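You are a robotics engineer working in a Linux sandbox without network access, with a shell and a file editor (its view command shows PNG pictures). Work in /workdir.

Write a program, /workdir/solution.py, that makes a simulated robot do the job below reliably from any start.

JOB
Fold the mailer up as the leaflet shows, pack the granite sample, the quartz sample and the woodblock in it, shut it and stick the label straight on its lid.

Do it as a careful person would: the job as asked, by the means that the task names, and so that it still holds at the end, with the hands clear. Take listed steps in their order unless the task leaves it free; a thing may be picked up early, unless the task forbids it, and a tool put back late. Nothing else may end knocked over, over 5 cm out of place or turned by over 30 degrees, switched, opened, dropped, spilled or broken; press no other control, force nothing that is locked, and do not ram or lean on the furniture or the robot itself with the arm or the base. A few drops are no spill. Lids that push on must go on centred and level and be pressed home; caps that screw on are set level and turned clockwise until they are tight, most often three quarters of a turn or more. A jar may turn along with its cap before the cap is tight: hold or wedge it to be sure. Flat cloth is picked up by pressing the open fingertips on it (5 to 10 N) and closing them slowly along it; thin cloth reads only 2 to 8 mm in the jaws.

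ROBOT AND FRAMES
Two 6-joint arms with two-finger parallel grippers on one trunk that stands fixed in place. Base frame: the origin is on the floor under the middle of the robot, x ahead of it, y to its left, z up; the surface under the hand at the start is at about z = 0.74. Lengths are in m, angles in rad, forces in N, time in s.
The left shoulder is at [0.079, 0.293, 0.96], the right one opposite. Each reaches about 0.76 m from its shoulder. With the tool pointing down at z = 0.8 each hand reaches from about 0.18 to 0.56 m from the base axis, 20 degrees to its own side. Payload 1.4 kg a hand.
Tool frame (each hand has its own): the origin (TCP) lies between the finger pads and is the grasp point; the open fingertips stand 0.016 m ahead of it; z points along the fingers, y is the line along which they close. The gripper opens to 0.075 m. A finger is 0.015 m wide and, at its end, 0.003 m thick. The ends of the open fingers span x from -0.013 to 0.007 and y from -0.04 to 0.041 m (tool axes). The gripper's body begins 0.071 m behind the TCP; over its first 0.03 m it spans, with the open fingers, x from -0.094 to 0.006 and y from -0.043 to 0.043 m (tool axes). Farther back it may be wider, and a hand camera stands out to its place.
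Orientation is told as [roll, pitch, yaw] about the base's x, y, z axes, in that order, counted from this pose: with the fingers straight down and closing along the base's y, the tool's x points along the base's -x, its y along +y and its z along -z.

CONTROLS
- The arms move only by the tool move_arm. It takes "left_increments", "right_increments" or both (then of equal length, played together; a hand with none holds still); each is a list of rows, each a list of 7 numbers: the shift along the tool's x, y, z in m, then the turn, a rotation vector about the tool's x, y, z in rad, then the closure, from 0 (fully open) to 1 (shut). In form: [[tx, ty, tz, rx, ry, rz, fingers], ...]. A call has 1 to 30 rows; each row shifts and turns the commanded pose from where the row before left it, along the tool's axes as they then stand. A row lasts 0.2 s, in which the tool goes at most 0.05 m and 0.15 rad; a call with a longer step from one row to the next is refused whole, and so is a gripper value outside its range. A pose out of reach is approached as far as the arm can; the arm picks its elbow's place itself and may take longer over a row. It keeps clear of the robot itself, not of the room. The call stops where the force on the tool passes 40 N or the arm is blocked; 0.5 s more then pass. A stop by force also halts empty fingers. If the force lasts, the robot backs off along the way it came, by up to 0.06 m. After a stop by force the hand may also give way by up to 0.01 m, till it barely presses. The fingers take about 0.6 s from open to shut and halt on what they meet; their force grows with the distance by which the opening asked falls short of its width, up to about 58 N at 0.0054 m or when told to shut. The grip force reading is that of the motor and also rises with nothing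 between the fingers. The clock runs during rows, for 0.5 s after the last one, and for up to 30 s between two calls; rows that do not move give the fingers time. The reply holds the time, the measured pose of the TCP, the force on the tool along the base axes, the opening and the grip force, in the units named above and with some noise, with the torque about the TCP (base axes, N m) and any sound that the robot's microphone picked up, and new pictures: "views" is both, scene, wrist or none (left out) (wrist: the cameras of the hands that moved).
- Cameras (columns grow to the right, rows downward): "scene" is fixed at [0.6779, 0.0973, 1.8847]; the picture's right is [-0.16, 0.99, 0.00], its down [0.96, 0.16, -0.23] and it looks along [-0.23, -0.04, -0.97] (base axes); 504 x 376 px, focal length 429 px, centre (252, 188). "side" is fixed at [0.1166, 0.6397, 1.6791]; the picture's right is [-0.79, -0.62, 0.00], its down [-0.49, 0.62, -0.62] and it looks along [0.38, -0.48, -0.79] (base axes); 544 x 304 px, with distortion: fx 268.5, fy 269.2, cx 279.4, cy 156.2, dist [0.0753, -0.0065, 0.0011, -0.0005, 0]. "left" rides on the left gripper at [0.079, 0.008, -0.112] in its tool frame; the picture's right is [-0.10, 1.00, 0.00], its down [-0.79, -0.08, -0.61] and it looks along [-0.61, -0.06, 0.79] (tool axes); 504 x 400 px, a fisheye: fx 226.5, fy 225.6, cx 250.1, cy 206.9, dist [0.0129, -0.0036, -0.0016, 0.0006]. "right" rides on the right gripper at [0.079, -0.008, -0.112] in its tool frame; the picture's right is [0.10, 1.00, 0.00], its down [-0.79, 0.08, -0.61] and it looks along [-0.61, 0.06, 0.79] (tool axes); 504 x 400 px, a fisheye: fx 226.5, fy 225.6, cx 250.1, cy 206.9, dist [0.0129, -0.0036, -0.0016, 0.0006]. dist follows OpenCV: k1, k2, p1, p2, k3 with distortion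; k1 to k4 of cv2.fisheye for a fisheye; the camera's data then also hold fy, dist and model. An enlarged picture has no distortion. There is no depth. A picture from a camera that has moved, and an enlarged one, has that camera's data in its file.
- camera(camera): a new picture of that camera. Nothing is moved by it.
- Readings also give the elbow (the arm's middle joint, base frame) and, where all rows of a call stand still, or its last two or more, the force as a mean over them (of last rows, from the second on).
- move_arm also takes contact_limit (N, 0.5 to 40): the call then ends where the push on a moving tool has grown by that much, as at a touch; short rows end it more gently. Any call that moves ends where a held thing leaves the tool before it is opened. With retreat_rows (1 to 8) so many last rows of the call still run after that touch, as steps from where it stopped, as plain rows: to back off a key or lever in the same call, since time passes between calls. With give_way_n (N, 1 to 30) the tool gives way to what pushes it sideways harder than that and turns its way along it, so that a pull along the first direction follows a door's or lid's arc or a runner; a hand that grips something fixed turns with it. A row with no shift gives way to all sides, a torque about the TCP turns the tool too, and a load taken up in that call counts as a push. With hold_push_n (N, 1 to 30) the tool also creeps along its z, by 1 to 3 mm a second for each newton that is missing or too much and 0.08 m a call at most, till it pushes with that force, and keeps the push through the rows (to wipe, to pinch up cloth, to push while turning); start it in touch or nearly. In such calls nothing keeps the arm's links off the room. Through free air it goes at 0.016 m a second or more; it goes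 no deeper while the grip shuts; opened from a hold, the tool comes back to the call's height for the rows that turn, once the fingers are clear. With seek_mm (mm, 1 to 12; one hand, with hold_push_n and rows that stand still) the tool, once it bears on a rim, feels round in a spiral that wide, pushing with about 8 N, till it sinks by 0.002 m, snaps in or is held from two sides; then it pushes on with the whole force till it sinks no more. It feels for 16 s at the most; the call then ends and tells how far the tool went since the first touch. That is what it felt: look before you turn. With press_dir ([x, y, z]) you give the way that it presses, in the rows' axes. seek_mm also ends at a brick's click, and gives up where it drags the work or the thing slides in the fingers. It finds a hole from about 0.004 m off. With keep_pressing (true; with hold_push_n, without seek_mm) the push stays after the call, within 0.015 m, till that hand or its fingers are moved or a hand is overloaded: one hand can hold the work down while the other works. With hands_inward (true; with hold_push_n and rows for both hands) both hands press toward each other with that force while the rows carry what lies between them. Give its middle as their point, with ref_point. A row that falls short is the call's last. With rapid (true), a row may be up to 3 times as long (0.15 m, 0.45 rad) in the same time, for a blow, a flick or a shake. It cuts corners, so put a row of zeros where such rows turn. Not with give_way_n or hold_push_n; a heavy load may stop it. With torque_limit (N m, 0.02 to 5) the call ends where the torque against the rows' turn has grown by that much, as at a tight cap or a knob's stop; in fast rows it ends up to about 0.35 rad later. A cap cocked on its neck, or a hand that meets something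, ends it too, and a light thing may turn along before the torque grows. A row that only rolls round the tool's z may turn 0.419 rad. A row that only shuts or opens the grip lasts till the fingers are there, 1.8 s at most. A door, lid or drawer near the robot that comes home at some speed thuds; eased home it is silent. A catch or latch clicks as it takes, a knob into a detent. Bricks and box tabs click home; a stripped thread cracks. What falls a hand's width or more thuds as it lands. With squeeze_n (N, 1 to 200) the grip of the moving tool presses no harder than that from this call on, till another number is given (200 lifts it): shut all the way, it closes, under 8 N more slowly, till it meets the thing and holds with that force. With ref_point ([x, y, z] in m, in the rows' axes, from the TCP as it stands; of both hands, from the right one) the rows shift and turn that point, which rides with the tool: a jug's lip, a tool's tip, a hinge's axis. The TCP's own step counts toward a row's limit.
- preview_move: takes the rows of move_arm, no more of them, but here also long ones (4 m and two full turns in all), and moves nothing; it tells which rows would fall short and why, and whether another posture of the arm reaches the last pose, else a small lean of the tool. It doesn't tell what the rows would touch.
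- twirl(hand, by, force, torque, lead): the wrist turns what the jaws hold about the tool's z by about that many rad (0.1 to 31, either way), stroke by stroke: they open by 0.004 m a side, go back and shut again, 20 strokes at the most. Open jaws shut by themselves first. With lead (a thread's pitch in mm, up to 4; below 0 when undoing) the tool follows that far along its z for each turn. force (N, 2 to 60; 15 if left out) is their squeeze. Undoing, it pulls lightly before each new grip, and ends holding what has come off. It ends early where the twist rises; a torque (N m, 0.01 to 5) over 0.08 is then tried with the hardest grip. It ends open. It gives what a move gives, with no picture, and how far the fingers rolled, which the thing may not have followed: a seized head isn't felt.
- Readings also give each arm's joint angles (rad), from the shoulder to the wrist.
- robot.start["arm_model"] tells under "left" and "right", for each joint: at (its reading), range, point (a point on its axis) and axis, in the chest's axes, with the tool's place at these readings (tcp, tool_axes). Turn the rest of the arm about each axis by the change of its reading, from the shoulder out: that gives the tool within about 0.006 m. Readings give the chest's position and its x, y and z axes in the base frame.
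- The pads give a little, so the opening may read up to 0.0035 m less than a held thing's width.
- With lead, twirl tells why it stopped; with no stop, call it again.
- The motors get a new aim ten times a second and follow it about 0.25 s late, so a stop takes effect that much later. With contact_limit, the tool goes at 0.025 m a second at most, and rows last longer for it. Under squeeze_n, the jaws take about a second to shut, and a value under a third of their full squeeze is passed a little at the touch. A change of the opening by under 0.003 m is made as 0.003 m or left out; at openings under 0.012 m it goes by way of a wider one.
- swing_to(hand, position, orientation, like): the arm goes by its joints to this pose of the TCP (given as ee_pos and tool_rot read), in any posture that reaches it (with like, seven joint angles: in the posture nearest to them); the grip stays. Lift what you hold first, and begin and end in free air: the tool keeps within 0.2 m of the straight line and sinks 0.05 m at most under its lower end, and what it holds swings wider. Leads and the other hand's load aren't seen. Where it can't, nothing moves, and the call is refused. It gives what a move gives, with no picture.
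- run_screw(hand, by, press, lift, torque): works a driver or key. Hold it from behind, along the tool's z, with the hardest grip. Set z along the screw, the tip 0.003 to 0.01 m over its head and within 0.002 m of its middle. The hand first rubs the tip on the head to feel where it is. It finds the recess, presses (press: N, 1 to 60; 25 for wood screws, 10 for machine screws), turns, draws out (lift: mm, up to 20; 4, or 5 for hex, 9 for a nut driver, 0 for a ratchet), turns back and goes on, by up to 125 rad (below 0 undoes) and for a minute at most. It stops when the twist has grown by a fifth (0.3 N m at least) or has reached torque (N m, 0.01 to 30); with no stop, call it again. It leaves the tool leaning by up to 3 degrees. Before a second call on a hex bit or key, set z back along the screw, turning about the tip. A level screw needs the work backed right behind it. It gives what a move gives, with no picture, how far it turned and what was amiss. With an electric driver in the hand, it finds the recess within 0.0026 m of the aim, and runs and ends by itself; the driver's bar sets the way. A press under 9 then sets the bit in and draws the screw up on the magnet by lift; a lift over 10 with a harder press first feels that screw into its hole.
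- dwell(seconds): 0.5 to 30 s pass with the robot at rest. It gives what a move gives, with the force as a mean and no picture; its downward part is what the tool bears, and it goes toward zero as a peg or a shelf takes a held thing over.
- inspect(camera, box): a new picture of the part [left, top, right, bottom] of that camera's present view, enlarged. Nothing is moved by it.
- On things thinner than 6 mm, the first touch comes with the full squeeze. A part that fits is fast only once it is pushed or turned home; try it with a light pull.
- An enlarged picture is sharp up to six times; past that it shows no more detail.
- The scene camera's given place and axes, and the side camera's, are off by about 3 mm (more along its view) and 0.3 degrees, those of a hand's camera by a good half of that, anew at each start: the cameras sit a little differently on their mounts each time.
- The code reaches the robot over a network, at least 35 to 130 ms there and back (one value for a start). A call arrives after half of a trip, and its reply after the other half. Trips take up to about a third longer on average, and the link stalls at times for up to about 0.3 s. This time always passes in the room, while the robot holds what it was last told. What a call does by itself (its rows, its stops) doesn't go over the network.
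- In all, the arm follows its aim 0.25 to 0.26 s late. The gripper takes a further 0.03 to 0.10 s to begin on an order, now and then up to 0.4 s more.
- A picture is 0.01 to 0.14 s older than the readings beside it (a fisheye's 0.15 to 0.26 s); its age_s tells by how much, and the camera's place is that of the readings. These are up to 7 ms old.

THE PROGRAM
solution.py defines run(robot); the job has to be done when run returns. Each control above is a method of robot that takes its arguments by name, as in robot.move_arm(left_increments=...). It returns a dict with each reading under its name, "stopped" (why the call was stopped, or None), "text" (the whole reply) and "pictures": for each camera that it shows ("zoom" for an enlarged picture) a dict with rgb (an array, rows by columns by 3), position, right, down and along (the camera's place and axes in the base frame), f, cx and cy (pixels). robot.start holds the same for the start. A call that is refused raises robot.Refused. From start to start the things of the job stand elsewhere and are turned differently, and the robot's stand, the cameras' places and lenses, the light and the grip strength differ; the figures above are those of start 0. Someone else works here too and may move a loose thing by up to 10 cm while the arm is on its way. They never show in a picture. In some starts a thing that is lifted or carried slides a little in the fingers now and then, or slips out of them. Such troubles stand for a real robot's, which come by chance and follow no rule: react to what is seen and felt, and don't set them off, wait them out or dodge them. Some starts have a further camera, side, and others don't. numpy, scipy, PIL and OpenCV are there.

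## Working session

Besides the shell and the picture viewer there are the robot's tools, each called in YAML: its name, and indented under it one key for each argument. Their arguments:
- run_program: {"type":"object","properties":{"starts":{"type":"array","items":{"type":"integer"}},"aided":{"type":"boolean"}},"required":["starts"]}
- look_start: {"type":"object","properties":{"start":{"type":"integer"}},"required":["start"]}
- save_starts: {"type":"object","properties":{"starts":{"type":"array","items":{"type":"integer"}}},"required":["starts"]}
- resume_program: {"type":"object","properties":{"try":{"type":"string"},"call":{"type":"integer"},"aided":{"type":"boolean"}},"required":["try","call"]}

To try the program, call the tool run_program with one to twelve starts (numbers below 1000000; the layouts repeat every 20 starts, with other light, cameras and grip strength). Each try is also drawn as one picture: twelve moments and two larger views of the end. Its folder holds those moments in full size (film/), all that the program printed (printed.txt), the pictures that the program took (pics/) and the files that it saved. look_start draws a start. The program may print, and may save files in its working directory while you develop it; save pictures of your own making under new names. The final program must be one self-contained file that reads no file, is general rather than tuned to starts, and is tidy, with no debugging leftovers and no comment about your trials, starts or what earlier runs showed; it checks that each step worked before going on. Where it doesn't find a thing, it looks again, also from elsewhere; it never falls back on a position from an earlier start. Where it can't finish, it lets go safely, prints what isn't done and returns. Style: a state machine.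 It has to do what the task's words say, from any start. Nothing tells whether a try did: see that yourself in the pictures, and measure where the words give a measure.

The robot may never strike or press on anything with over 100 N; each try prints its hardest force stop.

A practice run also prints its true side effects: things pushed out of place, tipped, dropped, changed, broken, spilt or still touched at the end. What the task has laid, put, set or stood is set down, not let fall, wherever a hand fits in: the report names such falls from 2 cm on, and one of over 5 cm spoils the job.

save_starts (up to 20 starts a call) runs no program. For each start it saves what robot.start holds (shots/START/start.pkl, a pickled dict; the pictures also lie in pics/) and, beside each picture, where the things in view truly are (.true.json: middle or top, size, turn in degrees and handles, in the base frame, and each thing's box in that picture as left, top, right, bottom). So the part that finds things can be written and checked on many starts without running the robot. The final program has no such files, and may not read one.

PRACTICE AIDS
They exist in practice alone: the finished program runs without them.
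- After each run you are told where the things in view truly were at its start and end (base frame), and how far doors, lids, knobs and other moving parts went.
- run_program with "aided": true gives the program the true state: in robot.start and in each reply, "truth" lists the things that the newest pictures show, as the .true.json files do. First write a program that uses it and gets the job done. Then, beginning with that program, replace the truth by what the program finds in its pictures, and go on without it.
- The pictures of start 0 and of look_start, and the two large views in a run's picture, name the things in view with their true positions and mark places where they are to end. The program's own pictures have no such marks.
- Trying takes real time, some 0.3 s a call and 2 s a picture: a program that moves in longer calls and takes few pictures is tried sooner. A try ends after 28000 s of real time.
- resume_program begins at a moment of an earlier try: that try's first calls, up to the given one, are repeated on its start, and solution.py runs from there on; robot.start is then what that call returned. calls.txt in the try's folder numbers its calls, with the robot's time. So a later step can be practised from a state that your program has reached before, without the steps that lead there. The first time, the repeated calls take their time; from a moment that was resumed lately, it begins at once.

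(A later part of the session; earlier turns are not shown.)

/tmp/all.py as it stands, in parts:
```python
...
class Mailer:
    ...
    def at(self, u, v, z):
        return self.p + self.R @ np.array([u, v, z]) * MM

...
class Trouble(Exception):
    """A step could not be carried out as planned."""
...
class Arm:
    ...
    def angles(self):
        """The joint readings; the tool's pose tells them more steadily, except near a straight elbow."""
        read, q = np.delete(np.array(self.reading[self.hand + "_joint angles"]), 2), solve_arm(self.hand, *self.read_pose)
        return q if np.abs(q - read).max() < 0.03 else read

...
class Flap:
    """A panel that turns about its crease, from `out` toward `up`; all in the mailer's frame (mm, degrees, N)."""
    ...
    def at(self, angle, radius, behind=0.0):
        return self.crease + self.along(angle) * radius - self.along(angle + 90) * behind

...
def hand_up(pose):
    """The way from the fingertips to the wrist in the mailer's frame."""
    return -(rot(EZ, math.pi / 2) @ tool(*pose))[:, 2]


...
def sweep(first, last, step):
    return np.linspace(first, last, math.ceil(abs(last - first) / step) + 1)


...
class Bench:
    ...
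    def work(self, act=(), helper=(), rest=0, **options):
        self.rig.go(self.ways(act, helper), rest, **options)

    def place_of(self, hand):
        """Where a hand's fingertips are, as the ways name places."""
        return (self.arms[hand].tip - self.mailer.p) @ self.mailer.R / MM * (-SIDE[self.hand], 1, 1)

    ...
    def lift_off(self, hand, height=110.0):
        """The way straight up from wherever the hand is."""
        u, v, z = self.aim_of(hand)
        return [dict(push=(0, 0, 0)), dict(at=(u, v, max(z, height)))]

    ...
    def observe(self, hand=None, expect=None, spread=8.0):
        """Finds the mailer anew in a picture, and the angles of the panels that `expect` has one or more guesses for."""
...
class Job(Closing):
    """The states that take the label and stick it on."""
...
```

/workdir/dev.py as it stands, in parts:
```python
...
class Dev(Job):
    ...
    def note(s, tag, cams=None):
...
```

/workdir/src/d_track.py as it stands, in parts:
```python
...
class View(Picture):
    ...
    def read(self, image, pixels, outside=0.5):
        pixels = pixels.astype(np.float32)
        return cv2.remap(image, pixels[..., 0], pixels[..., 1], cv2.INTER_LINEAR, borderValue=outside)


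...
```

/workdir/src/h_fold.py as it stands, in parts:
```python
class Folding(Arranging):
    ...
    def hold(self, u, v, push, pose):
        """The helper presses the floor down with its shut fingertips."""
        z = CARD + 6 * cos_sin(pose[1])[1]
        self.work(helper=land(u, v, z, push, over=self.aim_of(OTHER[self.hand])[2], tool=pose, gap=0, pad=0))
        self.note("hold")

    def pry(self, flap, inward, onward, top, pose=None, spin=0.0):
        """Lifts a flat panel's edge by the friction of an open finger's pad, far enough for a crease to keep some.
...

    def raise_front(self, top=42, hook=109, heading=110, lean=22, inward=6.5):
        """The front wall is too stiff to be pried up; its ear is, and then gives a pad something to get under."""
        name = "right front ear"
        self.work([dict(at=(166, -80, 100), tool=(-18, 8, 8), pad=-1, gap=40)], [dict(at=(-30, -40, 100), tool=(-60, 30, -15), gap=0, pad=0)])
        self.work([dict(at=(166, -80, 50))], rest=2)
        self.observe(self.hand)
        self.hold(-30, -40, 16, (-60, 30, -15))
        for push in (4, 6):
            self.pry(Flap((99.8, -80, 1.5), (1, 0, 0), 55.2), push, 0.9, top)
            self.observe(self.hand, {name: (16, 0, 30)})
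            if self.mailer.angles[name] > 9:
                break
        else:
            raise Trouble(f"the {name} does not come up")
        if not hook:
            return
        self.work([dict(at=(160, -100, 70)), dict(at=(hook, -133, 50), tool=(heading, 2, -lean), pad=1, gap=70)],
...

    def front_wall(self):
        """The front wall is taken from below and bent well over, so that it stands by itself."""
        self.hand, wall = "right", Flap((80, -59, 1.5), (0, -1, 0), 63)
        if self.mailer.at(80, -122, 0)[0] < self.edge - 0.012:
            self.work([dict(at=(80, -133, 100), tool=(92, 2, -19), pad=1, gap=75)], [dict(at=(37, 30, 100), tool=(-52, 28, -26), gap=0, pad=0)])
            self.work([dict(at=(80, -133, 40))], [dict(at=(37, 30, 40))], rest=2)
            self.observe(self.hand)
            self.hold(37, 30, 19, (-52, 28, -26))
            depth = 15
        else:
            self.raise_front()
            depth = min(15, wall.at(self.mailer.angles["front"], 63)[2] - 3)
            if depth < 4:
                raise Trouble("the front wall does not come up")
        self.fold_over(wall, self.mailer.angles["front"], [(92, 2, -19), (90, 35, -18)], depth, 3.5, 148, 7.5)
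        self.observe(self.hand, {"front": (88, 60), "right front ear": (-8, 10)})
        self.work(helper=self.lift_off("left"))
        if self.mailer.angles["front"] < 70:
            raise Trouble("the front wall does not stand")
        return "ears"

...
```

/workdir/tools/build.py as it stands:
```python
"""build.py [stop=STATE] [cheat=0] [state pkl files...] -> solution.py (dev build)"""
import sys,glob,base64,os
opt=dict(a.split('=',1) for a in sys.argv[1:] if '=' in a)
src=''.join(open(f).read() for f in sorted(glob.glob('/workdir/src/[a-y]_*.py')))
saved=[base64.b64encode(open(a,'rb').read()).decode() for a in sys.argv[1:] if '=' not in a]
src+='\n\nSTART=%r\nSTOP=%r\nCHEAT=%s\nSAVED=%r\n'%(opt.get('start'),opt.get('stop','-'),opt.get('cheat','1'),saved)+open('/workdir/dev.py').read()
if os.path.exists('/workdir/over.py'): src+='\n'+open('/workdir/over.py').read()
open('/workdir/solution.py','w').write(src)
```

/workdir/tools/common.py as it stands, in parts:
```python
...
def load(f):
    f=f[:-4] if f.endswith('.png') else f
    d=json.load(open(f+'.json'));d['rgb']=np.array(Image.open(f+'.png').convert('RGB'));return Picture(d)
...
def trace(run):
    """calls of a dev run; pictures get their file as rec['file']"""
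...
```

```bash
cd /workdir; cat runs/053_start3/log.txt; echo; cat runs/053_start8/log.txt; echo; cat runs/053_start2/log.txt; cat src/a_kin.py | sed -n 1,106p
```

```text
== survey #0 t0
== calibrate #5 t8
== plan #37 t60
  stock #41 [('0.435,-0.451', '2,-2,-1'), ('0.630,0.216', '3,-2,1'), ('0.541,0.382', '3,-2,5')] 2,-2,0 pose err [0.7 2.9 0.5] -0.3 tilt 0
== clear #42 t68
  drag 0.630,0.216 -> 0.615,0.242
slid l [-313   74   20] d[0 4 2] F[-1 -3 -7] w0.0/42
  stock #51 [('0.435,-0.451', '2,-2,-1'), ('0.616,0.238', '3,-1,-1'), ('0.541,0.383', '3,-1,3')] 2,-2,0 pose err [0.7 2.9 0.5] -0.3 tilt 0
== clear #52 t89
== to_middle #53 t90
   TEXT #56 stops so far: 1, the hardest at 40 N
   TEXT #56 stopped in row 14 (left hand): the force on the tool passed its limit at 40 N (the readings are from after the stop); the commanded pose is now the measured one
TROUBLE a move was stopped on its way
failed #57 t101 r [116   5   6] d[ 0 -1  0] F[ 0 -1 -2] w0.0/43 |  | pose err [21.4 24.6 -0.5] -4.3 tilt 0

== survey #0 t0
== calibrate #5 t8
== plan #37 t58
  stock #41 [('0.361,-0.372', '2,-1,1'), ('0.472,0.329', '-1,1,1'), ('0.360,0.370', '-0,3,-1')] 2,1,1 pose err [-0.1 -0.3  0.5] 0.2 tilt 0
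== clear #42 t66
  drag 0.472,0.329 -> 0.487,0.355
slid l [-243  184   20] d[-2  1 -1] F[-2 -1 -5] w0.0/37
  stock #51 [('0.360,-0.372', '1,-1,1'), ('0.484,0.352', '-0,1,0'), ('0.360,0.370', '0,3,-2')] 2,1,1 pose err [-0.1 -0.3  0.5] 0.2 tilt 0
== clear #52 t85
== to_middle #53 t86
slid r [171  55   4] d[-4 -7 -1] F[  2   5 -13] w0.0/37 l [-50  46   4] d[ -4 -14  -1] F[  2   6 -11] w0.0/38
slid r [176  64   4] d[-3 -6 -1] F[  3   5 -10] w0.0/37 l [-44  64   4] d[ -4 -14  -1] F[  2   5 -12] w0.0/37
slid r [173  61   4] d[ 0 -2  0] F[  3   3 -13] w0.0/37 l [-47  58   4] d[ 1 -8 -1] F[  0   5 -11] w0.0/37
  look #60 right n=421  pose err [ 1.   0.7 -1.6] 0.2 tilt 0
  stroke (0.340 0.088 -82) -> (0.395 0.070 -90) miss [-5.2  0. ] 4.2
slid r [141  13   5] d[-6  9  1] F[  1  -4 -11] w0.0/37 l [-77 -17   5] d[  2 -16  -1] F[ -1   6 -12] w0.0/37
slid r [149   1   5] d[-12  15   1] F[  2  -5 -10] w0.0/38 l [-80   4   5] d[  3 -26  -1] F[ -1   7 -14] w0.0/37
slid r [154  -3   5] d[-13  14   1] F[ 2 -4 -8] w0.0/37 l [-80  11   5] d[  2 -25   0] F[ -1   5 -12] w0.0/38
  look #67 right n=446  pose err [-0.4 -0.3 -0.1] 0.7 tilt 0
  stroke (0.390 0.070 -86) -> (0.395 0.070 -90) miss [-0.3 -0.6] -1.3
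== front_wall #68 t112
  look #71 right n=359  pose err [-1.3 -0.6 -0.1] 0.6 tilt 0
hold l [-30 -40   5] d[-2  1  4] F[  1   1 -23] w0.0/37
pried #74 t125 r [144 -80  32] d[ 5  0 -1] F[-4  0 -1] w40.3/2 l [-30 -40   5] d[-2  0  3] F[  1   1 -22] w0.0/37 | rfe=33 | pose err [-1.3 -0.6 -0.1] 0.6 tilt 0
  look #76 right n=312 rfe 11/12 pose err [-0.6  0.8  0.5] 0.5 tilt 0
  look #78 right n=371 rfe 10/12 pose err [-0.9 -0.4  0.8] 0.6 tilt 0
hold l [42 30  5] d[-2 -1  4] F[  2   0 -23] w0.0/37
hooked #81 t139 r [ 111 -120    0] d[3 0 1] F[-2  9 -3] w69.4/3 l [42 30  5] d[-1 -1  4] F[  1   0 -23] w0.0/37 | rfe=10 | pose err [-0.9 -0.4  1.8] 0.6 tilt 0
lifted #83 t142 r [ 111 -105   39] d[ 1 -5 -1] F[-1  4  1] w69.1/3 l [42 30  5] d[-1 -1  4] F[  1  -1 -23] w0.0/38 | fron=17 rfe=54 | pose err [-0.9 -0.4  1.8] 0.6 tilt 0
  look #85 right n=299 fron 5/5 rfe 23/24 pose err [0.2 0.7 1.7] 0.5 tilt 0
caught #87 t149 r [ 80 -98  46] d[ 0  0 -4] F[2 4 2] w38.4/2 l [41 29  5] d[-2  1  4] F[  1   0 -22] w0.0/38 | fron=45 rfe=24 | pose err [-0.7 -1.3  1.7] -0.5 tilt 0
folded #89 t152 r [ 80 -16  30] d[ -2 -40 -13] F[ 0  8 -5] w26.9/3 l [41 29  5] d[-1  2  5] F[  1   0 -23] w0.0/37 | fron=92 rfe=24 | pose err [-0.7 -1.3  1.7] -0.5 tilt 0
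  look #93 right n=309 fron 51/51 rfe 19/24 pose err [-1.1  1.4  0.9] -0.4 tilt 0
TROUBLE the front wall does not stand
failed #95 t174 r [ 79 -81  96] d[-1  1  1] F[ 0 -1  1] w45.4/0 | fron=51 rfe=24 | pose err [-1.1  1.4  0.9] -0.4 tilt 0

== survey #0 t0
== calibrate #5 t9
== plan #37 t59
  stock #41 [('0.612,0.327', '0,3,0'), ('0.540,0.475', '-0,1,3'), ('0.343,-0.261', '1,0,-0')] 1,0,-0 pose err [-0.8  0.4  0.5] -0.1 tilt 0
== clear #42 t66
== to_middle #43 t67
slid r [ 58 -85   4] d[ 2 11  2] F[ -2  -5 -10] w0.0/41 l [-114   54    4] d[-17 -28  -2] F[  4   5 -13] w0.0/39
slid r [ 55 -99   4] d[-4  8  2] F[ 0 -5 -9] w0.0/41 l [-91  90   4] d[-21 -39  -2] F[  5   6 -13] w0.0/39
slid r [ 63 -91   4] d[-13   1   2] F[  1  -5 -11] w0.0/41 l [-93  93   4] d[-20 -41  -2] F[  5   6 -15] w0.0/40
  look #50 right n=465  pose err [-1.1  1.2  0.1] 0.0 tilt 0
  stroke (0.415 0.062 -70) -> (0.395 0.050 -90) miss [ 7.2 -3.9] 2.0
slid r [  61 -101    3] d[4 4 1] F[ -3  -5 -12] w0.0/40 l [-144   18    3] d[ 3  4 -1] F[ -3  -1 -11] w0.0/39
slid r [  56 -107    3] d[5 5 0] F[ -4  -4 -11] w0.0/41 l [-147   13    3] d[ 5  9 -1] F[ -4  -3 -11] w0.0/39
slid r [  56 -107    3] d[4 5 0] F[ -4  -4 -13] w0.0/40 l [-149    8    3] d[ 7 14 -1] F[ -5  -1 -10] w0.0/39
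  look #57 right n=420  pose err [-1.4  0.   0.2] 0.6 tilt 0
  stroke (0.402 0.046 -88) -> (0.395 0.050 -90) miss [-0.   0.4] 0.6
== front_wall #58 t95
  look #61 right n=380  pose err [ 0.1  0.3 -0.5] 0.5 tilt 0
hold l [-30 -40   5] d[-1  0  1] F[  2  -1 -22] w0.0/39
pried #65 t109 r [141 -80  37] d[ 2 -2  0] F[-4  0 -2] w40.5/2 l [-30 -40   5] d[ 0 -1  1] F[  2   0 -21] w0.0/39 | rfe=42 | pose err [0.1 0.3 0.5] 0.5 tilt 0
  look #67 right n=342 rfe 16/17 pose err [0.2 1.  0.3] 0.4 tilt 0
  look #69 right n=375 rfe 15/17 pose err [-0.4  0.  -0.4] 0.6 tilt 0
hold l [42 30  5] d[0 0 3] F[ -1  -1 -22] w0.0/39
hooked #72 t123 r [ 109 -120    0] d[0 0 1] F[-1  7  0] w71.6/3 l [42 30  5] d[ 0 -2  2] F[  1  -1 -21] w0.0/39 | rfe=14 | pose err [-0.4  0.   0.6] 0.6 tilt 0
lifted #74 t126 r [ 109 -105   39] d[-14  26  17] F[-1  1  0] w71.1/0 l [42 30  5] d[ 1 -2  2] F[  0   0 -21] w0.0/39 | fron=3 rfe=17 | pose err [-1.4  0.   0.6] -0.4 tilt 0
  look #76 right n=305 fron 3/3 rfe 16/17 pose err [-1.6 -0.1  0.6] -0.2 tilt 0
TROUBLE the front wall does not come up
failed #77 t129 r [  80 -133   40] d[-1 -2  0] F[-1  0  0] w75.0/0 l [42 30  5] d[ 1 -2  3] F[  0   0 -22] w0.0/39 | fron=3 rfe=17 | pose err [-1.6 -0.1  0.6] -0.2 tilt 0
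import itertools
import math
import re

import cv2
import numpy as np
from scipy.optimize import minimize
from scipy.spatial.distance import cdist
from scipy.spatial.transform import Rotation

DOWN = np.diag([-1.0, 1.0, -1.0])
EX, EY, EZ = np.eye(3)
SIDE = {"left": 1.0, "right": -1.0}
Q_LOW = np.array([-2.58309, -1.53589, 0.03491, -1.53589, 0.03491, -2.05949])
Q_HIGH = np.array([3.01942, 2.05949, 3.05433, 1.53589, 3.10669, 2.05949])
Q_ZERO = np.array([0, 0, math.pi / 2, 0, math.pi / 2, 0])


def merit_of(option):
    return option[0]


def unit(v):
    v = np.asarray(v, float)
    return v / np.linalg.norm(v)


def rot(axis, angle):
    x, y, z = axis
    c, s = math.cos(angle), math.sin(angle)
    k = 1 - c
    return np.array([[c + x * x * k, x * y * k - z * s, x * z * k + y * s],
                     [x * y * k + z * s, c + y * y * k, y * z * k - x * s],
                     [x * z * k - y * s, y * z * k + x * s, c + z * z * k]])


def rotvec(R):
    return Rotation.from_matrix(R).as_rotvec()


def from_rotvec(v):
    a = np.linalg.norm(v)
    return rot(v / a, a) if a > 1e-12 else np.eye(3)


def from_rpy(rpy):
    return Rotation.from_euler("xyz", rpy).as_matrix() @ DOWN


def tool(heading, tilt=0.0, lean=0.0):
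    """The tool pointing down with its bulk toward `heading`, tilted back from it and leaning to its right (degrees)."""
    return rot(EZ, math.radians(heading)) @ rot(EY, -math.radians(tilt)) @ rot(EX, math.radians(lean)) @ DOWN


def cos_sin(degrees):
    return math.cos(math.radians(degrees)), math.sin(math.radians(degrees))


def wrap(angle):
    return (angle + math.pi) % (2 * math.pi) - math.pi


def chain(hand, q):
    """Joint points, joint axes and the tool's pose (base frame) for six joint angles."""
    s = SIDE[hand]
    points = np.array([[0.06, 0, 0], [0.08, 0, 0], [0.08, 0, 0.264], [0.325, 0, 0.324],
                       [0.399, 0, 0.324], [0.4343, 0, 0.324], [0.5654, 0, 0.28]])
    axes = np.array([[0, 0, -s], [0, 1, 0], [0, 1, 0], [0, 1, 0], [0, 0, s], [-s, 0, 0]], float)
    R, p = np.eye(3), np.array([0.06, 0.3 * s, 0.96])
    P, A = [], []
    for j in range(6):
        P.append(p)
        A.append(R @ axes[j])
        R = R @ rot(axes[j], q[j] - Q_ZERO[j])
        p = p + R @ (points[j + 1] - points[j])
    return np.array(P), np.array(A), p, R @ np.array([[0, 0, 1.0], [0, 1, 0], [-1, 0, 0]])


def solve_arm(hand, p, R):
    """The elbow-up joint angles for a tool pose. Out of reach, the elbow comes out bent the wrong way."""
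    s = SIDE[hand]
    z = R[:, 2]
    w = p - 0.044 * R[:, 0] - 0.1664 * z - np.array([0.06, 0.3 * s, 0.96])
    turn = math.atan2(w[1], w[0])
    B = rot(EZ, -turn)
    w, z, y = B @ w, B @ z, B @ R[:, 1]
    pitch = math.atan2(-z[2], z[0])
    if pitch < -math.pi / 2:
        pitch += 2 * math.pi
    swing = math.asin(max(-1.0, min(1.0, z[1])))
    y = (rot(EY, pitch) @ rot(EZ, swing)).T @ y
    roll = math.atan2(y[2], y[1])
    x, h = w[0] - 0.02 - 0.074 * math.cos(pitch), w[2] + 0.074 * math.sin(pitch)
    upper, fore, d = 0.264, math.hypot(0.245, 0.06), math.hypot(x, h)
    c = (d * d - upper * upper - fore * fore) / (2 * upper * fore)
    bend = math.acos(max(c, -1)) if c < 1 else 1 - c
    q2 = math.atan2(x, h) - math.atan2(fore * math.sin(bend), upper + fore * math.cos(bend))
    q3 = bend + math.atan2(0.06, 0.245)
    q4 = pitch - q2 - (q3 - math.pi / 2)
    return np.array([-s * turn, q2, q3, q4, math.pi / 2 + s * swing, -s * roll])


def margin(hand, p, R, offsets=0.0):
    """How far (rad) the nearest joint stays from its stop at this pose; below 0 it is out of reach."""
    q = solve_arm(hand, p, R)
    return float(min((q - offsets - Q_LOW).min(), (Q_HIGH - q + offsets).min(), q[2] - 0.3))
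```

```bash
cd /workdir; cat tools/common.py; cat tools/lg.sh; ls runs | tail -12; ls runs/053_start3 runs/053_start8 runs/053_start2; python3 - <<'E'
import sys; sys.path.insert(0,'tools')
import pickle,numpy as np
np.set_printoptions(precision=3,suppress=True)
f=open('runs/053_start3/trace.pkl','rb')
while True:
    try: r=pickle.load(f)
    except EOFError: break
    if r['n']>=53:
        print(r['n'],r['call'],r['t'],r['left_ee_pos'],r['left_tool_rot'],r['left_wrist_force'],r['right_ee_pos'],r['right_wrist_force'], r.get('left_joint angles'))
        print('   ',r['mailer'][0], [ (h,a['aim']['at'],a['aim']['push']) for h,a in r['arms'].items()])
E
```

```text
import sys,json,pickle,glob,os
_src=''.join(open(_f).read() for _f in sorted(glob.glob('/workdir/src/[a-y]_*.py')));open('/tmp/all.py','w').write(_src);exec(compile(_src,'/tmp/all.py','exec'))
def to_rpy(R): return Rotation.from_matrix(R @ DOWN).as_euler('xyz')
from PIL import Image,ImageDraw
np.set_printoptions(precision=4,suppress=True,linewidth=200)
def load(f):
    f=f[:-4] if f.endswith('.png') else f
    d=json.load(open(f+'.json'));d['rgb']=np.array(Image.open(f+'.png').convert('RGB'));return Picture(d)
def plane(pic,o,a,b,ra,rb,res,grid=0.01):
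    A,B=np.meshgrid(np.arange(ra[0],ra[1],res),np.arange(rb[1],rb[0],-res))
    im=Image.fromarray(pic.sample(o+A[...,None]*a+B[...,None]*b))
    if grid:
        d=ImageDraw.Draw(im,'RGBA')
        for k in range(int(np.ceil(ra[0]/grid)),int(ra[1]/grid)+1):
            x=(k*grid-ra[0])/res;d.line([x,0,x,im.height],fill=(0,255,255,160 if k%5==0 else 50))
            if k%2==0:d.text((x+1,0),str(round(k*grid*1000)),fill=(255,255,0))
        for k in range(int(np.ceil(rb[0]/grid)),int(rb[1]/grid)+1):
            y=(rb[1]-k*grid)/res;d.line([0,y,im.width,y],fill=(0,255,255,160 if k%5==0 else 50))
            if k%2==0:d.text((0,y),str(round(k*grid*1000)),fill=(255,255,0))
    return im
HALF=np.array([(0,-111),(8,-114),(11,-122),(100.5,-122),(100.5,-120.5),(130,-118.5),(155,-104),(155,-61.5),(167,-60.5),(167,-56.5),(234.5,-53.5),(234.5,53.5),(167,56.5),(167,60.5),(155,61.5),(155,104),(130,118.5),(100.5,120.5),(100,126.5),(110,131),(120,139),(130,150),(138,161),(146.5,174),(146.5,211.5),(92.5,230),(92.5,237),(87.5,237),(87.5,272),(86,280),(81,287.5),(74,292.5),(65,294)])*1e-3
OUT=np.r_[HALF,HALF[::-1]*[-1,1]]
def truth(i):
    th={}
    for f in glob.glob(f'/workdir/shots/{i}/pics/*.true.json'):
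        for e in json.load(open(f))['things']: th[e['name']]=e
    return th
def loadv(f):
    f=f[:-4] if f.endswith('.png') else f
    d=json.load(open(f+'.json'));d['rgb']=np.array(Image.open(f+'.png').convert('RGB'));return View(d)
def overlay(v,m,scale=2,guess=None,allrim=False):
    im=Image.fromarray(v.rgb).resize((v.rgb.shape[1]*scale,v.rgb.shape[0]*scale),Image.BICUBIC);d=ImageDraw.Draw(im)
    def dots(px,col):
        for x,y in (px+0.5)*scale-0.5: d.rectangle([x-.5,y-.5,x+.5,y+.5],fill=col)
    if guess: dots(outline_points(v,guess)[2],(255,255,0))
    if allrim:
        fr=list(m.frames().values());dots(v.project(np.array([fr[n][1]+fr[n][0][:,:2]@uv*MM for n,uv in zip(RIM_PANEL,RIM_PLACE)])),(0,255,255))
    _,P,px,ac=outline_points(v,m)
    if len(px):
        e=find_edges(v,px,ac,3);ok=np.abs(e)<1.2;dots(px[ok],(0,255,0));dots(px[~ok],(255,0,0))
    return im
def trace(run):
    """calls of a dev run; pictures get their file as rec['file']"""
    d=sorted(glob.glob('/workdir/runs/%s*'%run),key=len)[0] if not run.startswith('/') else run;out=[]
    with open(d+'/trace.pkl','rb') as f:
        while True:
            try: out.append(pickle.load(f))
            except EOFError: break
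    fs=[f for f in sorted(glob.glob(d+'/pics/*.png'),key=lambda f:int(os.path.basename(f).split('_')[0]))]
    pics=[r for r in out if r['cams']]
    for r,f in zip(pics[::-1],fs[::-1]):
        assert f.endswith(r['cams'][0]+'.png'),(f,r['cams']);r['file']=f
    return {r['n']:r for r in out}
def placed(rec):
    """the view of a traced picture, where the program took it to be"""
    v=loadv(rec['file']);c=rec['cams'][0]
    if c in SIDE:
        a=Arm.__new__(Arm);a.hand=c;a.home=solve_arm(c,np.array([0.38,0.3*SIDE[c],0.85]),DOWN);a.__dict__.update({k:x for k,x in rec['arms'][c].items() if k!='q'});a.place_view(v,rec['arms'][c]['q'])
    elif rec['opts'].get('camera')=='scene':
        v.position=v.position+rec['scene_error'][:3];v.axes=v.axes@from_rotvec(rec['scene_error'][3:]).T
    return v
#!/bin/bash
# lg.sh [run dir]: log of the newest run
d=${1:-$(ls -d /workdir/runs/* | tail -1)}; [ -d "$d" ] || d=$(ls -d /workdir/runs/$1* | tail -1); echo $d; cut -c1-300 $d/log.txt | sed 's/pose err//; s/tilt 0$//'
051_start17
051_start2
051_start3
051_start8
052_start12
052_start17
052_start2
052_start8
053_start12
053_start2
053_start3
053_start8
runs/053_start2:
calls.txt
film
film.png
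log.txt
pics
printed.txt
solution.py
state_005_calibrate.pkl
state_037_plan.pkl
state_042_clear.pkl
state_043_to_middle.pkl
state_058_front_wall.pkl
trace.pkl

runs/053_start3:
calls.txt
film
film.png
log.txt
pics
printed.txt
solution.py
state_005_calibrate.pkl
state_037_plan.pkl
state_042_clear.pkl
state_052_clear.pkl
state_053_to_middle.pkl
trace.pkl

runs/053_start8:
calls.txt
film
film.png
log.txt
pics
printed.txt
solution.py
state_005_calibrate.pkl
state_037_plan.pkl
state_042_clear.pkl
state_052_clear.pkl
state_053_to_middle.pkl
state_068_front_wall.pkl
trace.pkl
53 dwell 90.3 [0.2063, 0.4721, 0.9465] [-0.051, -0.066, 0.763] [-0.3, -0.7, -0.2] [0.2112, -0.4602, 0.9448] [-0.1, 0.4, 0.6] [-0.887, -0.056, 0.0, 2.004, 1.134, 1.513, -0.124]
    [ 0.457 -0.038  0.74 ] [('left', array([0.21, 0.46, 0.93]), array([0., 0., 0.])), ('right', array([ 0.21, -0.46,  0.93]), array([0., 0., 0.]))]
54 move_arm 95.0 [0.4351, 0.0337, 0.9508] [-0.1, -0.384, -0.189] [-2.0, 2.1, -0.4] [0.4298, -0.1775, 0.9461] [-0.5, -0.5, -0.2] [0.602, 0.531, 0.0, 1.276, 0.944, 1.63, 0.382]
    [ 0.457 -0.038  0.74 ] [('left', array([0.21, 0.46, 0.93]), array([0., 0., 0.])), ('right', array([ 0.21, -0.46,  0.93]), array([0., 0., 0.]))]
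55 move_arm 97.2 [0.4333, 0.0329, 0.7758] [-0.1, -0.384, -0.189] [1.2, 0.1, 1.0] [0.4294, -0.1766, 0.7713] [0.6, 0.3, 0.5] [0.607, 0.733, 0.0, 1.677, 0.34, 1.632, 0.386]
    [ 0.457 -0.038  0.74 ] [('left', array([0.449, 0.042, 0.93 ]), array([0., 0., 0.])), ('right', array([ 0.437, -0.178,  0.93 ]), array([0., 0., 0.]))]
56 move_arm 100.7 [0.4006, 0.0692, 0.7653] [-0.101, -0.4, -0.186] [0.2, 0.4, 2.7] [0.4226, -0.147, 0.7602] [1.3, -0.4, 1.7] [0.579, 0.609, 0.0, 1.963, 0.162, 1.625, 0.361]
    [ 0.457 -0.038  0.74 ] [('left', array([0.449, 0.042, 0.758]), array([0., 0., 0.])), ('right', array([ 0.437, -0.178,  0.758]), array([0., 0., 0.]))]Traceback (most recent call last):
  File "<stdin>", line 9, in <module>
KeyError: 't'
```

```bash
cd /workdir; cat tools/dry.py; cat tools/see.py; cat tools/pose.py | head -60
```

```text
"""dry.py LAYOUTS [stop=STATE] [touch=1] [times=1] : runs states without physics, reports tight spots"""
import sys,os,pickle,functools,warnings,inspect as _i
warnings.simplefilter('ignore')
os.makedirs('/tmp/dry',exist_ok=True);os.chdir('/tmp/dry')
exec(compile(open('/workdir/solution.py').read(),'solution.py','exec'));exec(open('/workdir/tools/body.py').read())
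@functools.lru_cache(None)
def cloud(w): return hand_cloud(w*0.001)
def gaps(st):
    C={};B={};out={}
    for h,(p,R,w) in st.items():
        C[h]=cloud(int(round(w*200))*5)@R.T+p;q=solve_arm(h,p,R);out['m'+h[0]]=margin(h,p,R)*1000/17.45
        B[h]=arm_balls(h,q)
        if getattr(JOB,'feeder',None): out['feed'+h[0]]=min(b.distance(C[h]).min() for b in JOB.feeder[:1 if hasattr(JOB,'spin') else 2])*1000
        out['cam'+h[0]]=(C[h][-12:,2].min()-0.74)*1000
        allp=np.r_[np.c_[C[h],np.zeros(len(C[h]))],B[h][8:]]
        out['body'+h[0]]=min(TRUNK.distance(skin_at(p,R,w)).min(),(TRUNK.distance(B[h][8:,:3])-B[h][8:,3]).min())*1000
    d=cKDTree(C['left']).query(C['right'],distance_upper_bound=0.06)[0].min()
    for a,b in (('left','right'),('right','left')):
        d=min(d,(cKDTree(C[a]).query(B[b][:,:3])[0]-B[b][:,3]).min())
    d=min(d,(np.linalg.norm(B['left'][:,None,:3]-B['right'][None,:,:3],axis=2)-B['left'][:,None,3]-B['right'][None,:,3]).min())
    out['hh']=d*1000
    return out
_g=np.stack(np.meshgrid(np.arange(-240,240,3.),np.arange(-122,295,3.)),-1).reshape(-1,2);_n=panel_at(_g)
GRID={n:np.r_[_g[_n==i],RIM_PLACE[RIM_PANEL==i]] for i,n in enumerate(NAMES)}
def hand_depth(pts,p,R,w):
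    """rough signed distance (mm) of points to the hand"""
    x,y,z=((pts-p)@R).T;h=TIP-z;ay=np.abs(y)
    x0,t=np.interp(h,FINGER[:,0],FINGER[:,1]),np.interp(h,FINGER[:,0],FINGER[:,2])
    fin=np.max([-h,h-0.08,(x0-x)*0.72,x-0.007,w/2-ay,ay-w/2-t],0)
    body=np.max([0.071-h+0.009,h-0.105,-0.096-x,x-0.007,ay-0.043],0)
    cyl=np.max([0.1-h,h-0.21,np.hypot(x+0.044,y)-0.031],0)
    cam=np.max([np.abs(x-0.088)-0.016,ay-0.019,np.abs(h-0.138)-0.016],0)
    rod=np.max([np.abs(x-0.035)-0.05,ay-0.006,np.abs(h-0.138)-0.006],0)
    return np.min([fin,body,cyl,cam,rod],0)*1000
def touching(m,h,p,R,w,lim=3):
    out={}
    q=solve_arm(h,p,R);B=arm_balls(h,q)[8:] if q is not None else np.zeros((0,4))
    for n,(Rn,pn) in m.frames().items():
        pts=pn+GRID[n]@Rn[:,:2].T*MM;d=hand_depth(pts,p,R,w).min()-1.5
        if len(B) and pts[:,2].max()>0.85: d=min(d,(np.linalg.norm(pts[:,None]-B[:,:3],axis=2)-B[:,3]).min()*1000)
        if d<lim and (pts[:,2].max()>0.75 or d<-3): out[h[0]+':'+abbr(n)]=d
    return out
class Fake:
    class Refused(Exception): pass
    def __init__(s):
        s.start=pickle.load(open('/workdir/shots/2/start.pkl','rb'));s.start['dry']=1
    def dwell(s,**k): return dict(JOB.arms['left'].reading|{k:v for k,v in JOB.arms['right'].reading.items() if k.startswith('right')},text='',t=JOB.tap.t+k.get('seconds',0))
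    camera=inspect=dwell
def dry_move(s,ways,rest=0,**opt):
    aims={h:s.arms[h].steps(w) for h,w in ways.items()};n=max(map(len,aims.values()))+rest
    plans={h:s.arms[h].commands(a+a[-1:]*(n-len(a))) for h,a in aims.items()};worst={}
    def keep(d,i):
        for k,v in d.items():
            if v<worst.get(k,(999,))[0]: worst[k]=(v,i)
    for i in range(n):
        for h in ways:
            a=s.arms[h];a.commanded,a.drag,a.aim=plans[h][i]
        if i%STRIDE and i<n-1: continue
        keep({k:v for k,v in gaps({h:(*a.commanded,a.aim['gap']) for h,a in s.arms.items()}).items() if k[:3]!='cam'},i)
        keep({k+('' if k[:3]=='cam' else "'"):v for k,v in gaps({h:(*a.tcp(a.aim),a.aim['gap']) for h,a in s.arms.items()}).items()},i)
        for h in ways:
            if JOB.mailer and TOUCH: keep(touching(JOB.mailer,h,*s.arms[h].tcp(s.arms[h].aim),s.arms[h].aim['gap']),i)
    for h,a in s.arms.items():
        p,R=a.tcp(a.aim);q=solve_arm(h,p,R);P,A,_,_=chain(h,q);q=q+FLEX*(np.cross(A,p-P)@a.aim['push']);p,R=chain(h,q)[2:]
        a.reading={**a.reading,h+'_joint angles':np.insert(q,2,0),h+'_width':0.04 if abs(a.aim['gap']-0.03)<1e-6 else a.aim['gap'],h+'_ee_pos':p,h+'_wrist_force':-a.aim['push'],h+'_tool_rot':Rotation.from_matrix(R@DOWN).as_euler('xyz')}
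    JOB.tap.t+=0.2*n+0.7;s.clicks+=1
    lim=LIM
    bad=' '.join('%s=%.0f@%d'%(k,v,i) for k,(v,i) in worst.items() if (TOUCH if ':' in k else v<lim[k[0]]))
    fr=[f for f in _i.stack() if f.filename=='solution.py' and f.function not in ('go','work','move','run')]
    if bad: print('  ','<'.join('%s:%d'%(f.function,f.lineno) for f in fr[:2]),JOB.hand[0],'n=%d'%n,bad)
    return True
Rig.move=dry_move;STRIDE=2;TOUCH=False;LIM={'m':1,'c':10,'b':4,'h':8,'f':8}
def truth(i):
    return {e['name']:e for f in glob.glob(f'/workdir/shots/{i}/pics/*.true.json') for e in json.load(open(f))['things']}
import glob,json
from PIL import Image
def loadv(f):
    d=json.load(open(f[:-4]+'.json'));d['rgb']=np.array(Image.open(f).convert('RGB'));return View(d)
class Dry(Dev):
    def look_over(s,around=None,half=0): s.park(*SIDE);return [s.view,s.view]
    def take_stock(s):
        s.park(*SIDE)
        if not hasattr(s,'ground'):
            t=truth(s.i);P=lambda e:np.r_[e['centre'][:2],math.radians(e['yaw']+90)]
            s.blocks=[P(e) for n,e in t.items() if n.endswith('sample') or n=='woodblock'];s.label=P(t['label']);s.feeder=feeder_boxes(s.label)
            s.taken=bulky(table_map(s.view,strangeness(s.view,s.mailer,s.feeder),LOW,HIGH,CELL));s.taken[:round(0.55/CELL)]=False;s.taken[:25]=True
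            s.ground=Ground(s.taken,[b.corners for b in s.feeder])
    def sight_block(s,h,b): return b
    def drag(s,b,g): super().drag(b,g);s.blocks=[g if x is b else x for x in s.blocks]
    def pick(s,h,b): r=super().pick(h,b);s.blocks=s.others(b);return r
def setup(i):
    global JOB
    JOB=Dry(Fake());JOB.i=JOB.layout=i;JOB.park(*SIDE)
    f=sorted(glob.glob('/workdir/runs/0[14]7_start%d/pics/*_scene.png'%i))[1:] or glob.glob('/workdir/shots/%d/pics/*scene.png'%i)
    JOB.view=loadv(f[0]);m=truth(i)['mailer'];JOB.mailer=Mailer.lying(*m['centre'][:2],math.radians(m['yaw']));JOB.edge=near_edge(JOB.view);return JOB
if __name__=='__main__':
    a=sys.argv[1:];opt=dict(x.split('=') for x in a if '=' in x);TOUCH='touch' in opt
    for i in [int(x) for x in a if x.isdigit()]:
        job=setup(i);state='plan';print('--',i);ts=[]
        try:
            while state and state!=opt.get('stop') and len(ts)<40:
                t=job.tap.t;name=state;state=getattr(job,state)();ts.append('%s %.0f'%(name,job.tap.t-t))
        except Trouble as e: print('TROUBLE',state,e)
        print(', '.join(ts) if 'times' in opt else '',int(job.tap.t))
"""see.py cols scale RUN:n,n,.. [RUN:n..] -> view/a.png (pictures by call number)"""
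exec(open('/workdir/tools/common.py').read())
cols,scale=int(sys.argv[1]),float(sys.argv[2]);ims=[]
for a in sys.argv[3:]:
    run,ns=a.split(':');tr=trace(run)
    for n in ns.split(','):
        over=n.endswith('o');r=tr[int(n.rstrip('o'))]
        im=overlay(placed(r),Mailer(*r['mailer']),1,allrim=True) if over else Image.open(r['file']).convert('RGB')
        if r['cams'][0] in SIDE: im=im.rotate(180)
        im=im.resize((int(im.width*scale),int(im.height*scale)),Image.BICUBIC);ImageDraw.Draw(im).text((3,3),'%s #%s %s'%(run,n,r['opts'].get('camera')),fill=(255,255,0));ims.append(im)
W,H=max(i.width for i in ims),max(i.height for i in ims)
M=Image.new('RGB',(W*min(cols,len(ims)),H*-(-len(ims)//cols)))
for k,im in enumerate(ims): M.paste(im,(k%cols*W,k//cols*H))
M.save('/workdir/view/a.png')
__name__='x';exec(open('/workdir/tools/dry.py').read())
def state(job,hand,pt):
    a=job.arms[hand];aim={'pad':0,'push':NO_PUSH,'gap':0.0,**job.to_base(pt)}
    real=(*a.tcp(aim),aim['gap'])
    try: a.aim=aim;cmd=(*a.commands([aim])[0][0],aim['gap'])
    except Trouble: return None
    return real,cmd
def score(job,act,helper):
    """least gaps (mm, margins in deg) for a pair of waypoints"""
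    A,B=state(job,job.hand,act),state(job,OTHER[job.hand],helper)
    if A is None or B is None: return {'reach':-99}
    out={k:v for k,v in gaps({job.hand:A[1],OTHER[job.hand]:B[1]}).items() if k[:3]!='cam'}
    for k,v in gaps({job.hand:A[0],OTHER[job.hand]:B[0]}).items(): out[k]=min(v,out.get(k,999))
    return out
def worst(ds):
    out={}
    for d in ds:
        for k,v in d.items(): out[k]=min(v,out.get(k,999))
    return out
def show(d): return ' '.join('%s=%.0f'%kv for kv in d.items())
JOBS=[setup(cx,cy) for cx,cy in ((0.38,-0.02),(0.38,0.12),(0.445,0.12),(0.445,-0.03))]
JOBS=[setup(cx,cy) for cx,cy in ((0.38,-0.03),(0.405,0.11))]
def clear(job,hand,pt,angles,skip=()):
    st=state(job,hand,pt)
    if st is None: return {'reach':-99}
    return {k:v for k,v in touching(job.mailer.folded(angles),hand,*st[0],lim=15).items() if k[2:] not in skip}
def best_hold(acts,angles,force,box,hands=('right',),n=250,seed=0,bonus=lambda x:0):
    rng=np.random.default_rng(seed);lo,hi=np.array(box,float).T
    def f(x,full=False):
        h=dict(at=(x[0],x[1],2),tool=tuple(x[2:]),push=(0,0,-force));ds=[]
        for j in JOBS:
            for j.hand in hands:
                ds+=[score(j,a,h) for a in acts]+[clear(j,OTHER[j.hand],h,angles,('floo',))]
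        w=worst(ds)
        if full: return w
        return min(v*(2 if ':' in k or k[0]=='m' else 1) for k,v in w.items())+bonus(x)
    bx=(lo+hi)/2;bf=f(bx)
    for i in range(n):
        x=np.clip(bx+rng.normal(size=5)*(hi-lo)*0.25*(1-i/n+0.1)*(rng.random(5)<0.6),lo,hi);v=f(x)
        if v>bf: bx,bf=x,v
    print(np.round(bx),show({k:v for k,v in f(bx,True).items() if v<40}))
```

```bash
cd /workdir; python3 - <<'E'
import re
s=open('src/h_fold.py').read()
a=s.index('    def raise_front(');b=s.index('    def front_wall(self):')
s=s[:a]+'''    def raise_front(self, top=36, heading=106, lean=26, inward=5.5, rub=0.6):
        """The front wall is too stiff to be pried up. Its ear is not, and lets a pad slide in under the wall's edge."""
        name, spot, pose = "right front ear", (10, -5), (-52, 28, -26)
        self.work([dict(at=(166, -80, 100), tool=(-18, 8, 8), pad=-1, gap=40)], [dict(at=(*spot, 100), tool=pose, gap=0, pad=0)])
        self.work([dict(at=(166, -80, 50))], [dict(at=(*spot, 40))], rest=2)
        self.observe(self.hand)
        self.hold(*spot, 19, pose)
        for push in (4, 5):
            self.pry(Flap((99.8, -80, 1.5), (1, 0, 0), 55.2), push, 0.9, top)
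            self.observe(self.hand, {name: (12, 0, 25)})
            if self.mailer.angles[name] > 8:
                break
        else:
            raise Trouble(f"the {name} does not come up")
        self.work([dict(at=(160, -100, 70)), dict(at=(124, -133, 45), tool=(heading, 2, -lean), pad=1, gap=70)], rest=2)
        self.observe(self.hand, {name: self.mailer.angles[name]})
        self.work([dict(at=(124, -129, 14)), dict(at=(124, -129, -1), pace=4), dict(push=(0, 0, -2), rows=2), dict(push=(0, 0, -0.5))], rest=1)
        z = self.place_of(self.hand)[2]
        self.work([dict(at=(124, -118, z), push=(0, 2.5, 0), pace=3), dict(rows=2)], rest=1)
        self.note("hooked")
        for stretch in (((116, 3), (108, 4.2), (100, inward)), ((85, inward), (70, inward))):
            self.work([dict(at=(u, -118, z + 0.5), push=(-rub * n, n, 0.35 * n), pace=4) for u, n in stretch], rest=1)
            self.note("zipped")
        u = self.place_of(self.hand)[0]
        wall = Flap((u, -59, 1.5), (0, -1, 0), 63)
        under = hand_up((92, 2, -lean)) * 6
        self.work([dict(at=wall.at(a, 63) - under, tool=(92, 2, -lean), push=wall.push(a, 4.5, min(3.5, a / 4)), rows=1 + (a < 8)) for a in sweep(7, 42, 5)], rest=1)
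        self.note("lifted")
        self.work([dict(at=wall.at(20, 63) - under, push=(0, 0, 0), rows=4), dict(at=wall.at(20, 76) - under, rows=2),
                   dict(at=(80, -133, 40), tool=(92, 2, -19), gap=75)], self.lift_off("left", 40) + [dict(at=(37, 30, 40))], rest=2)
        self.observe(self.hand, {"front": (15, 0), name: self.mailer.angles[name]})

'''+s[b:]
s=s.replace('''            self.observe(self.hand)
            self.hold(37, 30, 19, (-52, 28, -26))
            depth = 15
''','''            self.observe(self.hand)
            depth = 15
''').replace('''                raise Trouble("the front wall does not come up")
''','''                raise Trouble("the front wall does not come up")
        self.hold(37, 30, 19, (-52, 28, -26))
''')
open('src/h_fold.py','w').write(s)
E
cat > over.py <<'E'

def _raise(s):
    Job.raise_front(s, *{2: (36, 106, 26, 5.5, 0.6), 8: (32, 106, 26, 5.5, 0.6), 12: (36, 100, 22, 6, 0.5), 17: (36, 110, 30, 5, 0.6)}[s.layout])
Dev.raise_front = _raise
E
python3 tools/build.py stop=sides; python3 tools/dry.py 2 12 17 8 stop=ears touch=1 2>&1 | grep -v "slide\|hover\|stroke" | cut -c1-200; python3 -c "
import pickle,zlib,glob
for f in glob.glob('/workdir/runs/05[23]*/state*front_wall.pkl'): print(f)"
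```

```text
-- 2
   raise_front:1424<_raise:2021 r n=7 r:rfe=1@4
   raise_front:1427<_raise:2021 r n=8 r:rfe=-3@6
   raise_front:1427<_raise:2021 r n=9 r:rfe=-3@0
   fold_over:1393<front_wall:1452 r n=19 r:fron=-3@12
 85
-- 12
   raise_front:1424<_raise:2021 r n=7 r:rfe=1@4
   raise_front:1427<_raise:2021 r n=8 r:rfe=-3@6
   raise_front:1427<_raise:2021 r n=9 hh=6@8 r:rfe=-3@0
   fold_over:1393<front_wall:1452 r n=19 r:fron=-3@12
 97
-- 17
   raise_front:1422<_raise:2021 r n=10 bodyr=3@6
   raise_front:1424<_raise:2021 r n=7 r:rfe=1@4
   raise_front:1427<_raise:2021 r n=8 r:rfe=-3@6
   raise_front:1427<_raise:2021 r n=9 r:fron=-3@0 r:rfe=-3@0
   fold_over:1393<front_wall:1452 r n=19 r:fron=-3@12
 109
-- 8
   raise_front:1424<_raise:2021 r n=7 r:rfe=1@4
   raise_front:1427<_raise:2021 r n=8 r:rfe=-3@6
   raise_front:1427<_raise:2021 r n=9 r:rfe=-3@0
   fold_over:1393<front_wall:1452 r n=19 r:fron=-3@12
 97
/workdir/runs/053_start8/state_068_front_wall.pkl
/workdir/runs/053_start12/state_070_front_wall.pkl
/workdir/runs/052_start12/state_070_front_wall.pkl
/workdir/runs/052_start8/state_068_front_wall.pkl
/workdir/runs/052_start17/state_079_front_wall.pkl
/workdir/runs/052_start2/state_051_front_wall.pkl
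/workdir/runs/053_start2/state_058_front_wall.pkl
```

```bash
cd /workdir; python3 tools/build.py stop=ears runs/053_start2/state_058_front_wall.pkl runs/053_start8/state_068_front_wall.pkl runs/053_start12/state_070_front_wall.pkl runs/052_start17/state_079_front_wall.pkl
```

```text
(no output)
```

resume_program:
  try: "053_start2"
  call: 58
  aided: true

```text
start 2: the program ran to its end; ended at 163 s after 34 calls; force stops 0; side effects: none; picture: runs/054_start2/film.png
truly, at the start (base frame, m): mailer middle [0.415, 0.061, 0.741], turned -70.0 degrees; granite sample middle [0.54, 0.474, 0.749], turned 45.0 degrees; mailer inside top [0.418, 0.063, 0.743], turned -70.0 degrees; quartz sample middle [0.612, 0.324, 0.749], turned 15.0 degrees; woodblock middle [0.342, -0.261, 0.749], turned -23.0 degrees; label middle [0.596, -0.253, 0.815], turned -88.0 degrees; mailer right front ear middle [0.373, -0.088, 0.741], turned to -0.0 degrees (shut 90.0, open 0.0); mailer front wall middle [0.33, 0.031, 0.741], turned to 0.0 degrees (shut 90.0, open 0.0); mailer right outer wall middle [0.46, -0.066, 0.741], turned to -0.0 degrees (shut 90.0, open 0.0); mailer right wall top middle [0.472, -0.099, 0.741], turned to 0.0 degrees (shut 90.0, open 0.0); mailer right inner wall middle [0.484, -0.131, 0.741], turned to 0.0 degrees (shut 90.0, open 0.0); mailer right back ear middle [0.541, -0.027, 0.741], turned to 0.0 degrees (shut 90.0, open 0.0); mailer left front ear middle [0.288, 0.15, 0.741], turned to -0.0 degrees (shut 90.0, open 0.0); mailer back wall middle [0.5, 0.092, 0.741], turned to -0.0 degrees (shut 90.0, open 0.0); mailer left inner wall middle [0.345, 0.253, 0.741], turned to 0.0 degrees (shut 90.0, open 0.0); mailer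 left outer wall middle [0.369, 0.188, 0.741], turned to -0.0 degrees (shut 90.0, open 0.0)
truly, at the end (base frame, m): mailer middle [0.4, 0.049, 0.741], turned -87.0 degrees; granite sample middle [0.54, 0.474, 0.749], turned 45.0 degrees; mailer inside top [0.404, 0.049, 0.743], turned -87.0 degrees; quartz sample middle [0.612, 0.324, 0.749], turned 15.0 degrees; woodblock middle [0.342, -0.261, 0.749], turned -23.0 degrees; label middle [0.596, -0.253, 0.815], turned -88.0 degrees; mailer right front ear middle [0.333, -0.08, 0.769], turned to 13.8 degrees (shut 90.0, open 0.0); mailer front wall middle [0.322, 0.045, 0.766], turned to 51.0 degrees (shut 90.0, open 0.0); mailer back wall middle [0.491, 0.053, 0.742], turned to 0.0 degrees (shut 90.0, open 0.0); mailer right outer wall middle [0.407, -0.086, 0.742], turned to 0.1 degrees (shut 90.0, open 0.0); mailer right wall top middle [0.408, -0.121, 0.742], turned to 0.6 degrees (shut 90.0, open 0.0); mailer right back ear middle [0.495, -0.073, 0.742], turned to 0.3 degrees (shut 90.0, open 0.0); mailer right inner wall middle [0.41, -0.155, 0.742], turned to 0.0 degrees (shut 90.0, open 0.0); mailer lid middle [0.579, 0.058, 0.742], turned to -0.0 degrees (shut 90.0, open 0.0); mailer left outer wall middle [0.394, 0.184, 0.742], turned to 0.5 degrees (shut 90.0, open 0.0); mailer left back ear middle [0.483, 0.179, 0.742], turned to 0.4 degrees (shut 90.0, open 0.0)
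truly, parts that move: mailer right front ear turns from 90 (shut) to 0 (open) degrees: -0 at the start, -0 to 34.2 on the way, 13.8 at the end; mailer front wall turns from 90 (shut) to 0 (open) degrees: 0 at the start, 0 to 95.4 on the way, 51 at the end; mailer right outer wall turns from 90 (shut) to 0 (open) degrees: -0 at the start, -0 to 0.1 on the way, 0.1 at the end; mailer right wall top turns from 90 (shut) to 0 (open) degrees: 0 at the start, 0 to 0.6 on the way, 0.6 at the end; mailer right inner wall turns from 90 (shut) to 0 (open) degrees: 0 at the start, 0 to 0 on the way, 0 at the end; mailer right back ear turns from 90 (shut) to 0 (open) degrees: 0 at the start, 0 to 0.3 on the way, 0.3 at the end; mailer left front ear turns from 90 (shut) to 0 (open) degrees: -0 at the start, -0 to 0.1 on the way, 0.1 at the end; mailer back wall turns from 90 (shut) to 0 (open) degrees: -0 at the start, -0 to -0 on the way, 0 at the end
FAILED in front_wall the front wall does not stand
```

```bash
cd /workdir; tools/lg.sh
```

```text
/workdir/runs/054_start2
== front_wall #58 t95
  look #61 right n=329   [ 0.1  0.2 -0.7] 0.5 
hold l [10 -5  5] d[-1 -2  2] F[  0   0 -22] w0.0/39
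pried #64 t108 r [144 -80  32] d[ 3 -4 -1] F[-5  1 -1] w40.5/2 l [10 -5  5] d[-1 -3  2] F[  0   0 -22] w0.0/39 | rfe=34 |  [0.1 0.2 0.3] 0.5 
  look #66 right n=311 rfe 11/12  [0.6 1.  0.4] 0.4 
  look #68 right n=368 rfe 11/12  [-0.7  0.1  0.3] 0.5 
hooked #71 t120 r [ 124 -118    2] d[0 1 0] F[0 2 0] w70.1/0 l [11 -5  5] d[ 0 -3  2] F[  0   0 -22] w0.0/39 | rfe=11 |  [-0.7  0.1  0.3] 0.5 
zipped #73 t122 r [ 100 -118    3] d[10 -1 -2] F[-6  5  2] w70.7/3 l [11 -5  5] d[ 0 -3  2] F[  0  -1 -22] w0.0/39 | fron=3 rfe=21 |  [-0.7  0.1  0.3] 0.5 
zipped #75 t124 r [  70 -118    3] d[41 -2 -1] F[-9  5  0] w70.7/4 l [11 -5  5] d[ 0 -2  2] F[  1  -1 -23] w0.0/39 | fron=2 rfe=26 |  [-0.7  0.1  0.3] 0.5 
lifted #77 t128 r [ 110 -103   38] d[ 1 -1 -5] F[0 5 3] w70.7/2 l [11 -5  5] d[-1 -1  2] F[  0   0 -21] w0.0/38 | fron=34 rfe=16 |  [-0.8 -2.9  0.3] -1.5 
  look #79 right n=324 fron 12/13 rfe 14/14  [-1.2 -0.5  0.7] -0.0 
hold l [37 30  5] d[-1  0  2] F[  1   0 -21] w0.0/40
caught #82 t137 r [ 79 -96  38] d[-6  7 -1] F[2 2 3] w38.8/1 l [37 30  5] d[-1  1  2] F[  1   0 -22] w0.0/39 | fron=53 rfe=14 |  [-1.3 -2.5  0.7] -1.0 
folded #84 t140 r [ 80 -16  30] d[ -7 -39  -9] F[ 1  7 -6] w26.2/3 l [37 30  5] d[0 1 2] F[  0   0 -22] w0.0/39 | fron=95 rfe=14 |  [-1.3 -2.5  0.7] -1.0 
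  look #88 right n=312 fron 51/51 rfe 10/14  [-1.6  0.1  0.4] -0.0 
TROUBLE the front wall does not stand
failed #90 t163 r [ 79 -81  95] d[-4  0  2] F[ 0 -1  0] w45.0/0 | fron=51 rfe=14 |  [-1.6  0.1  0.4] -0.0 
```

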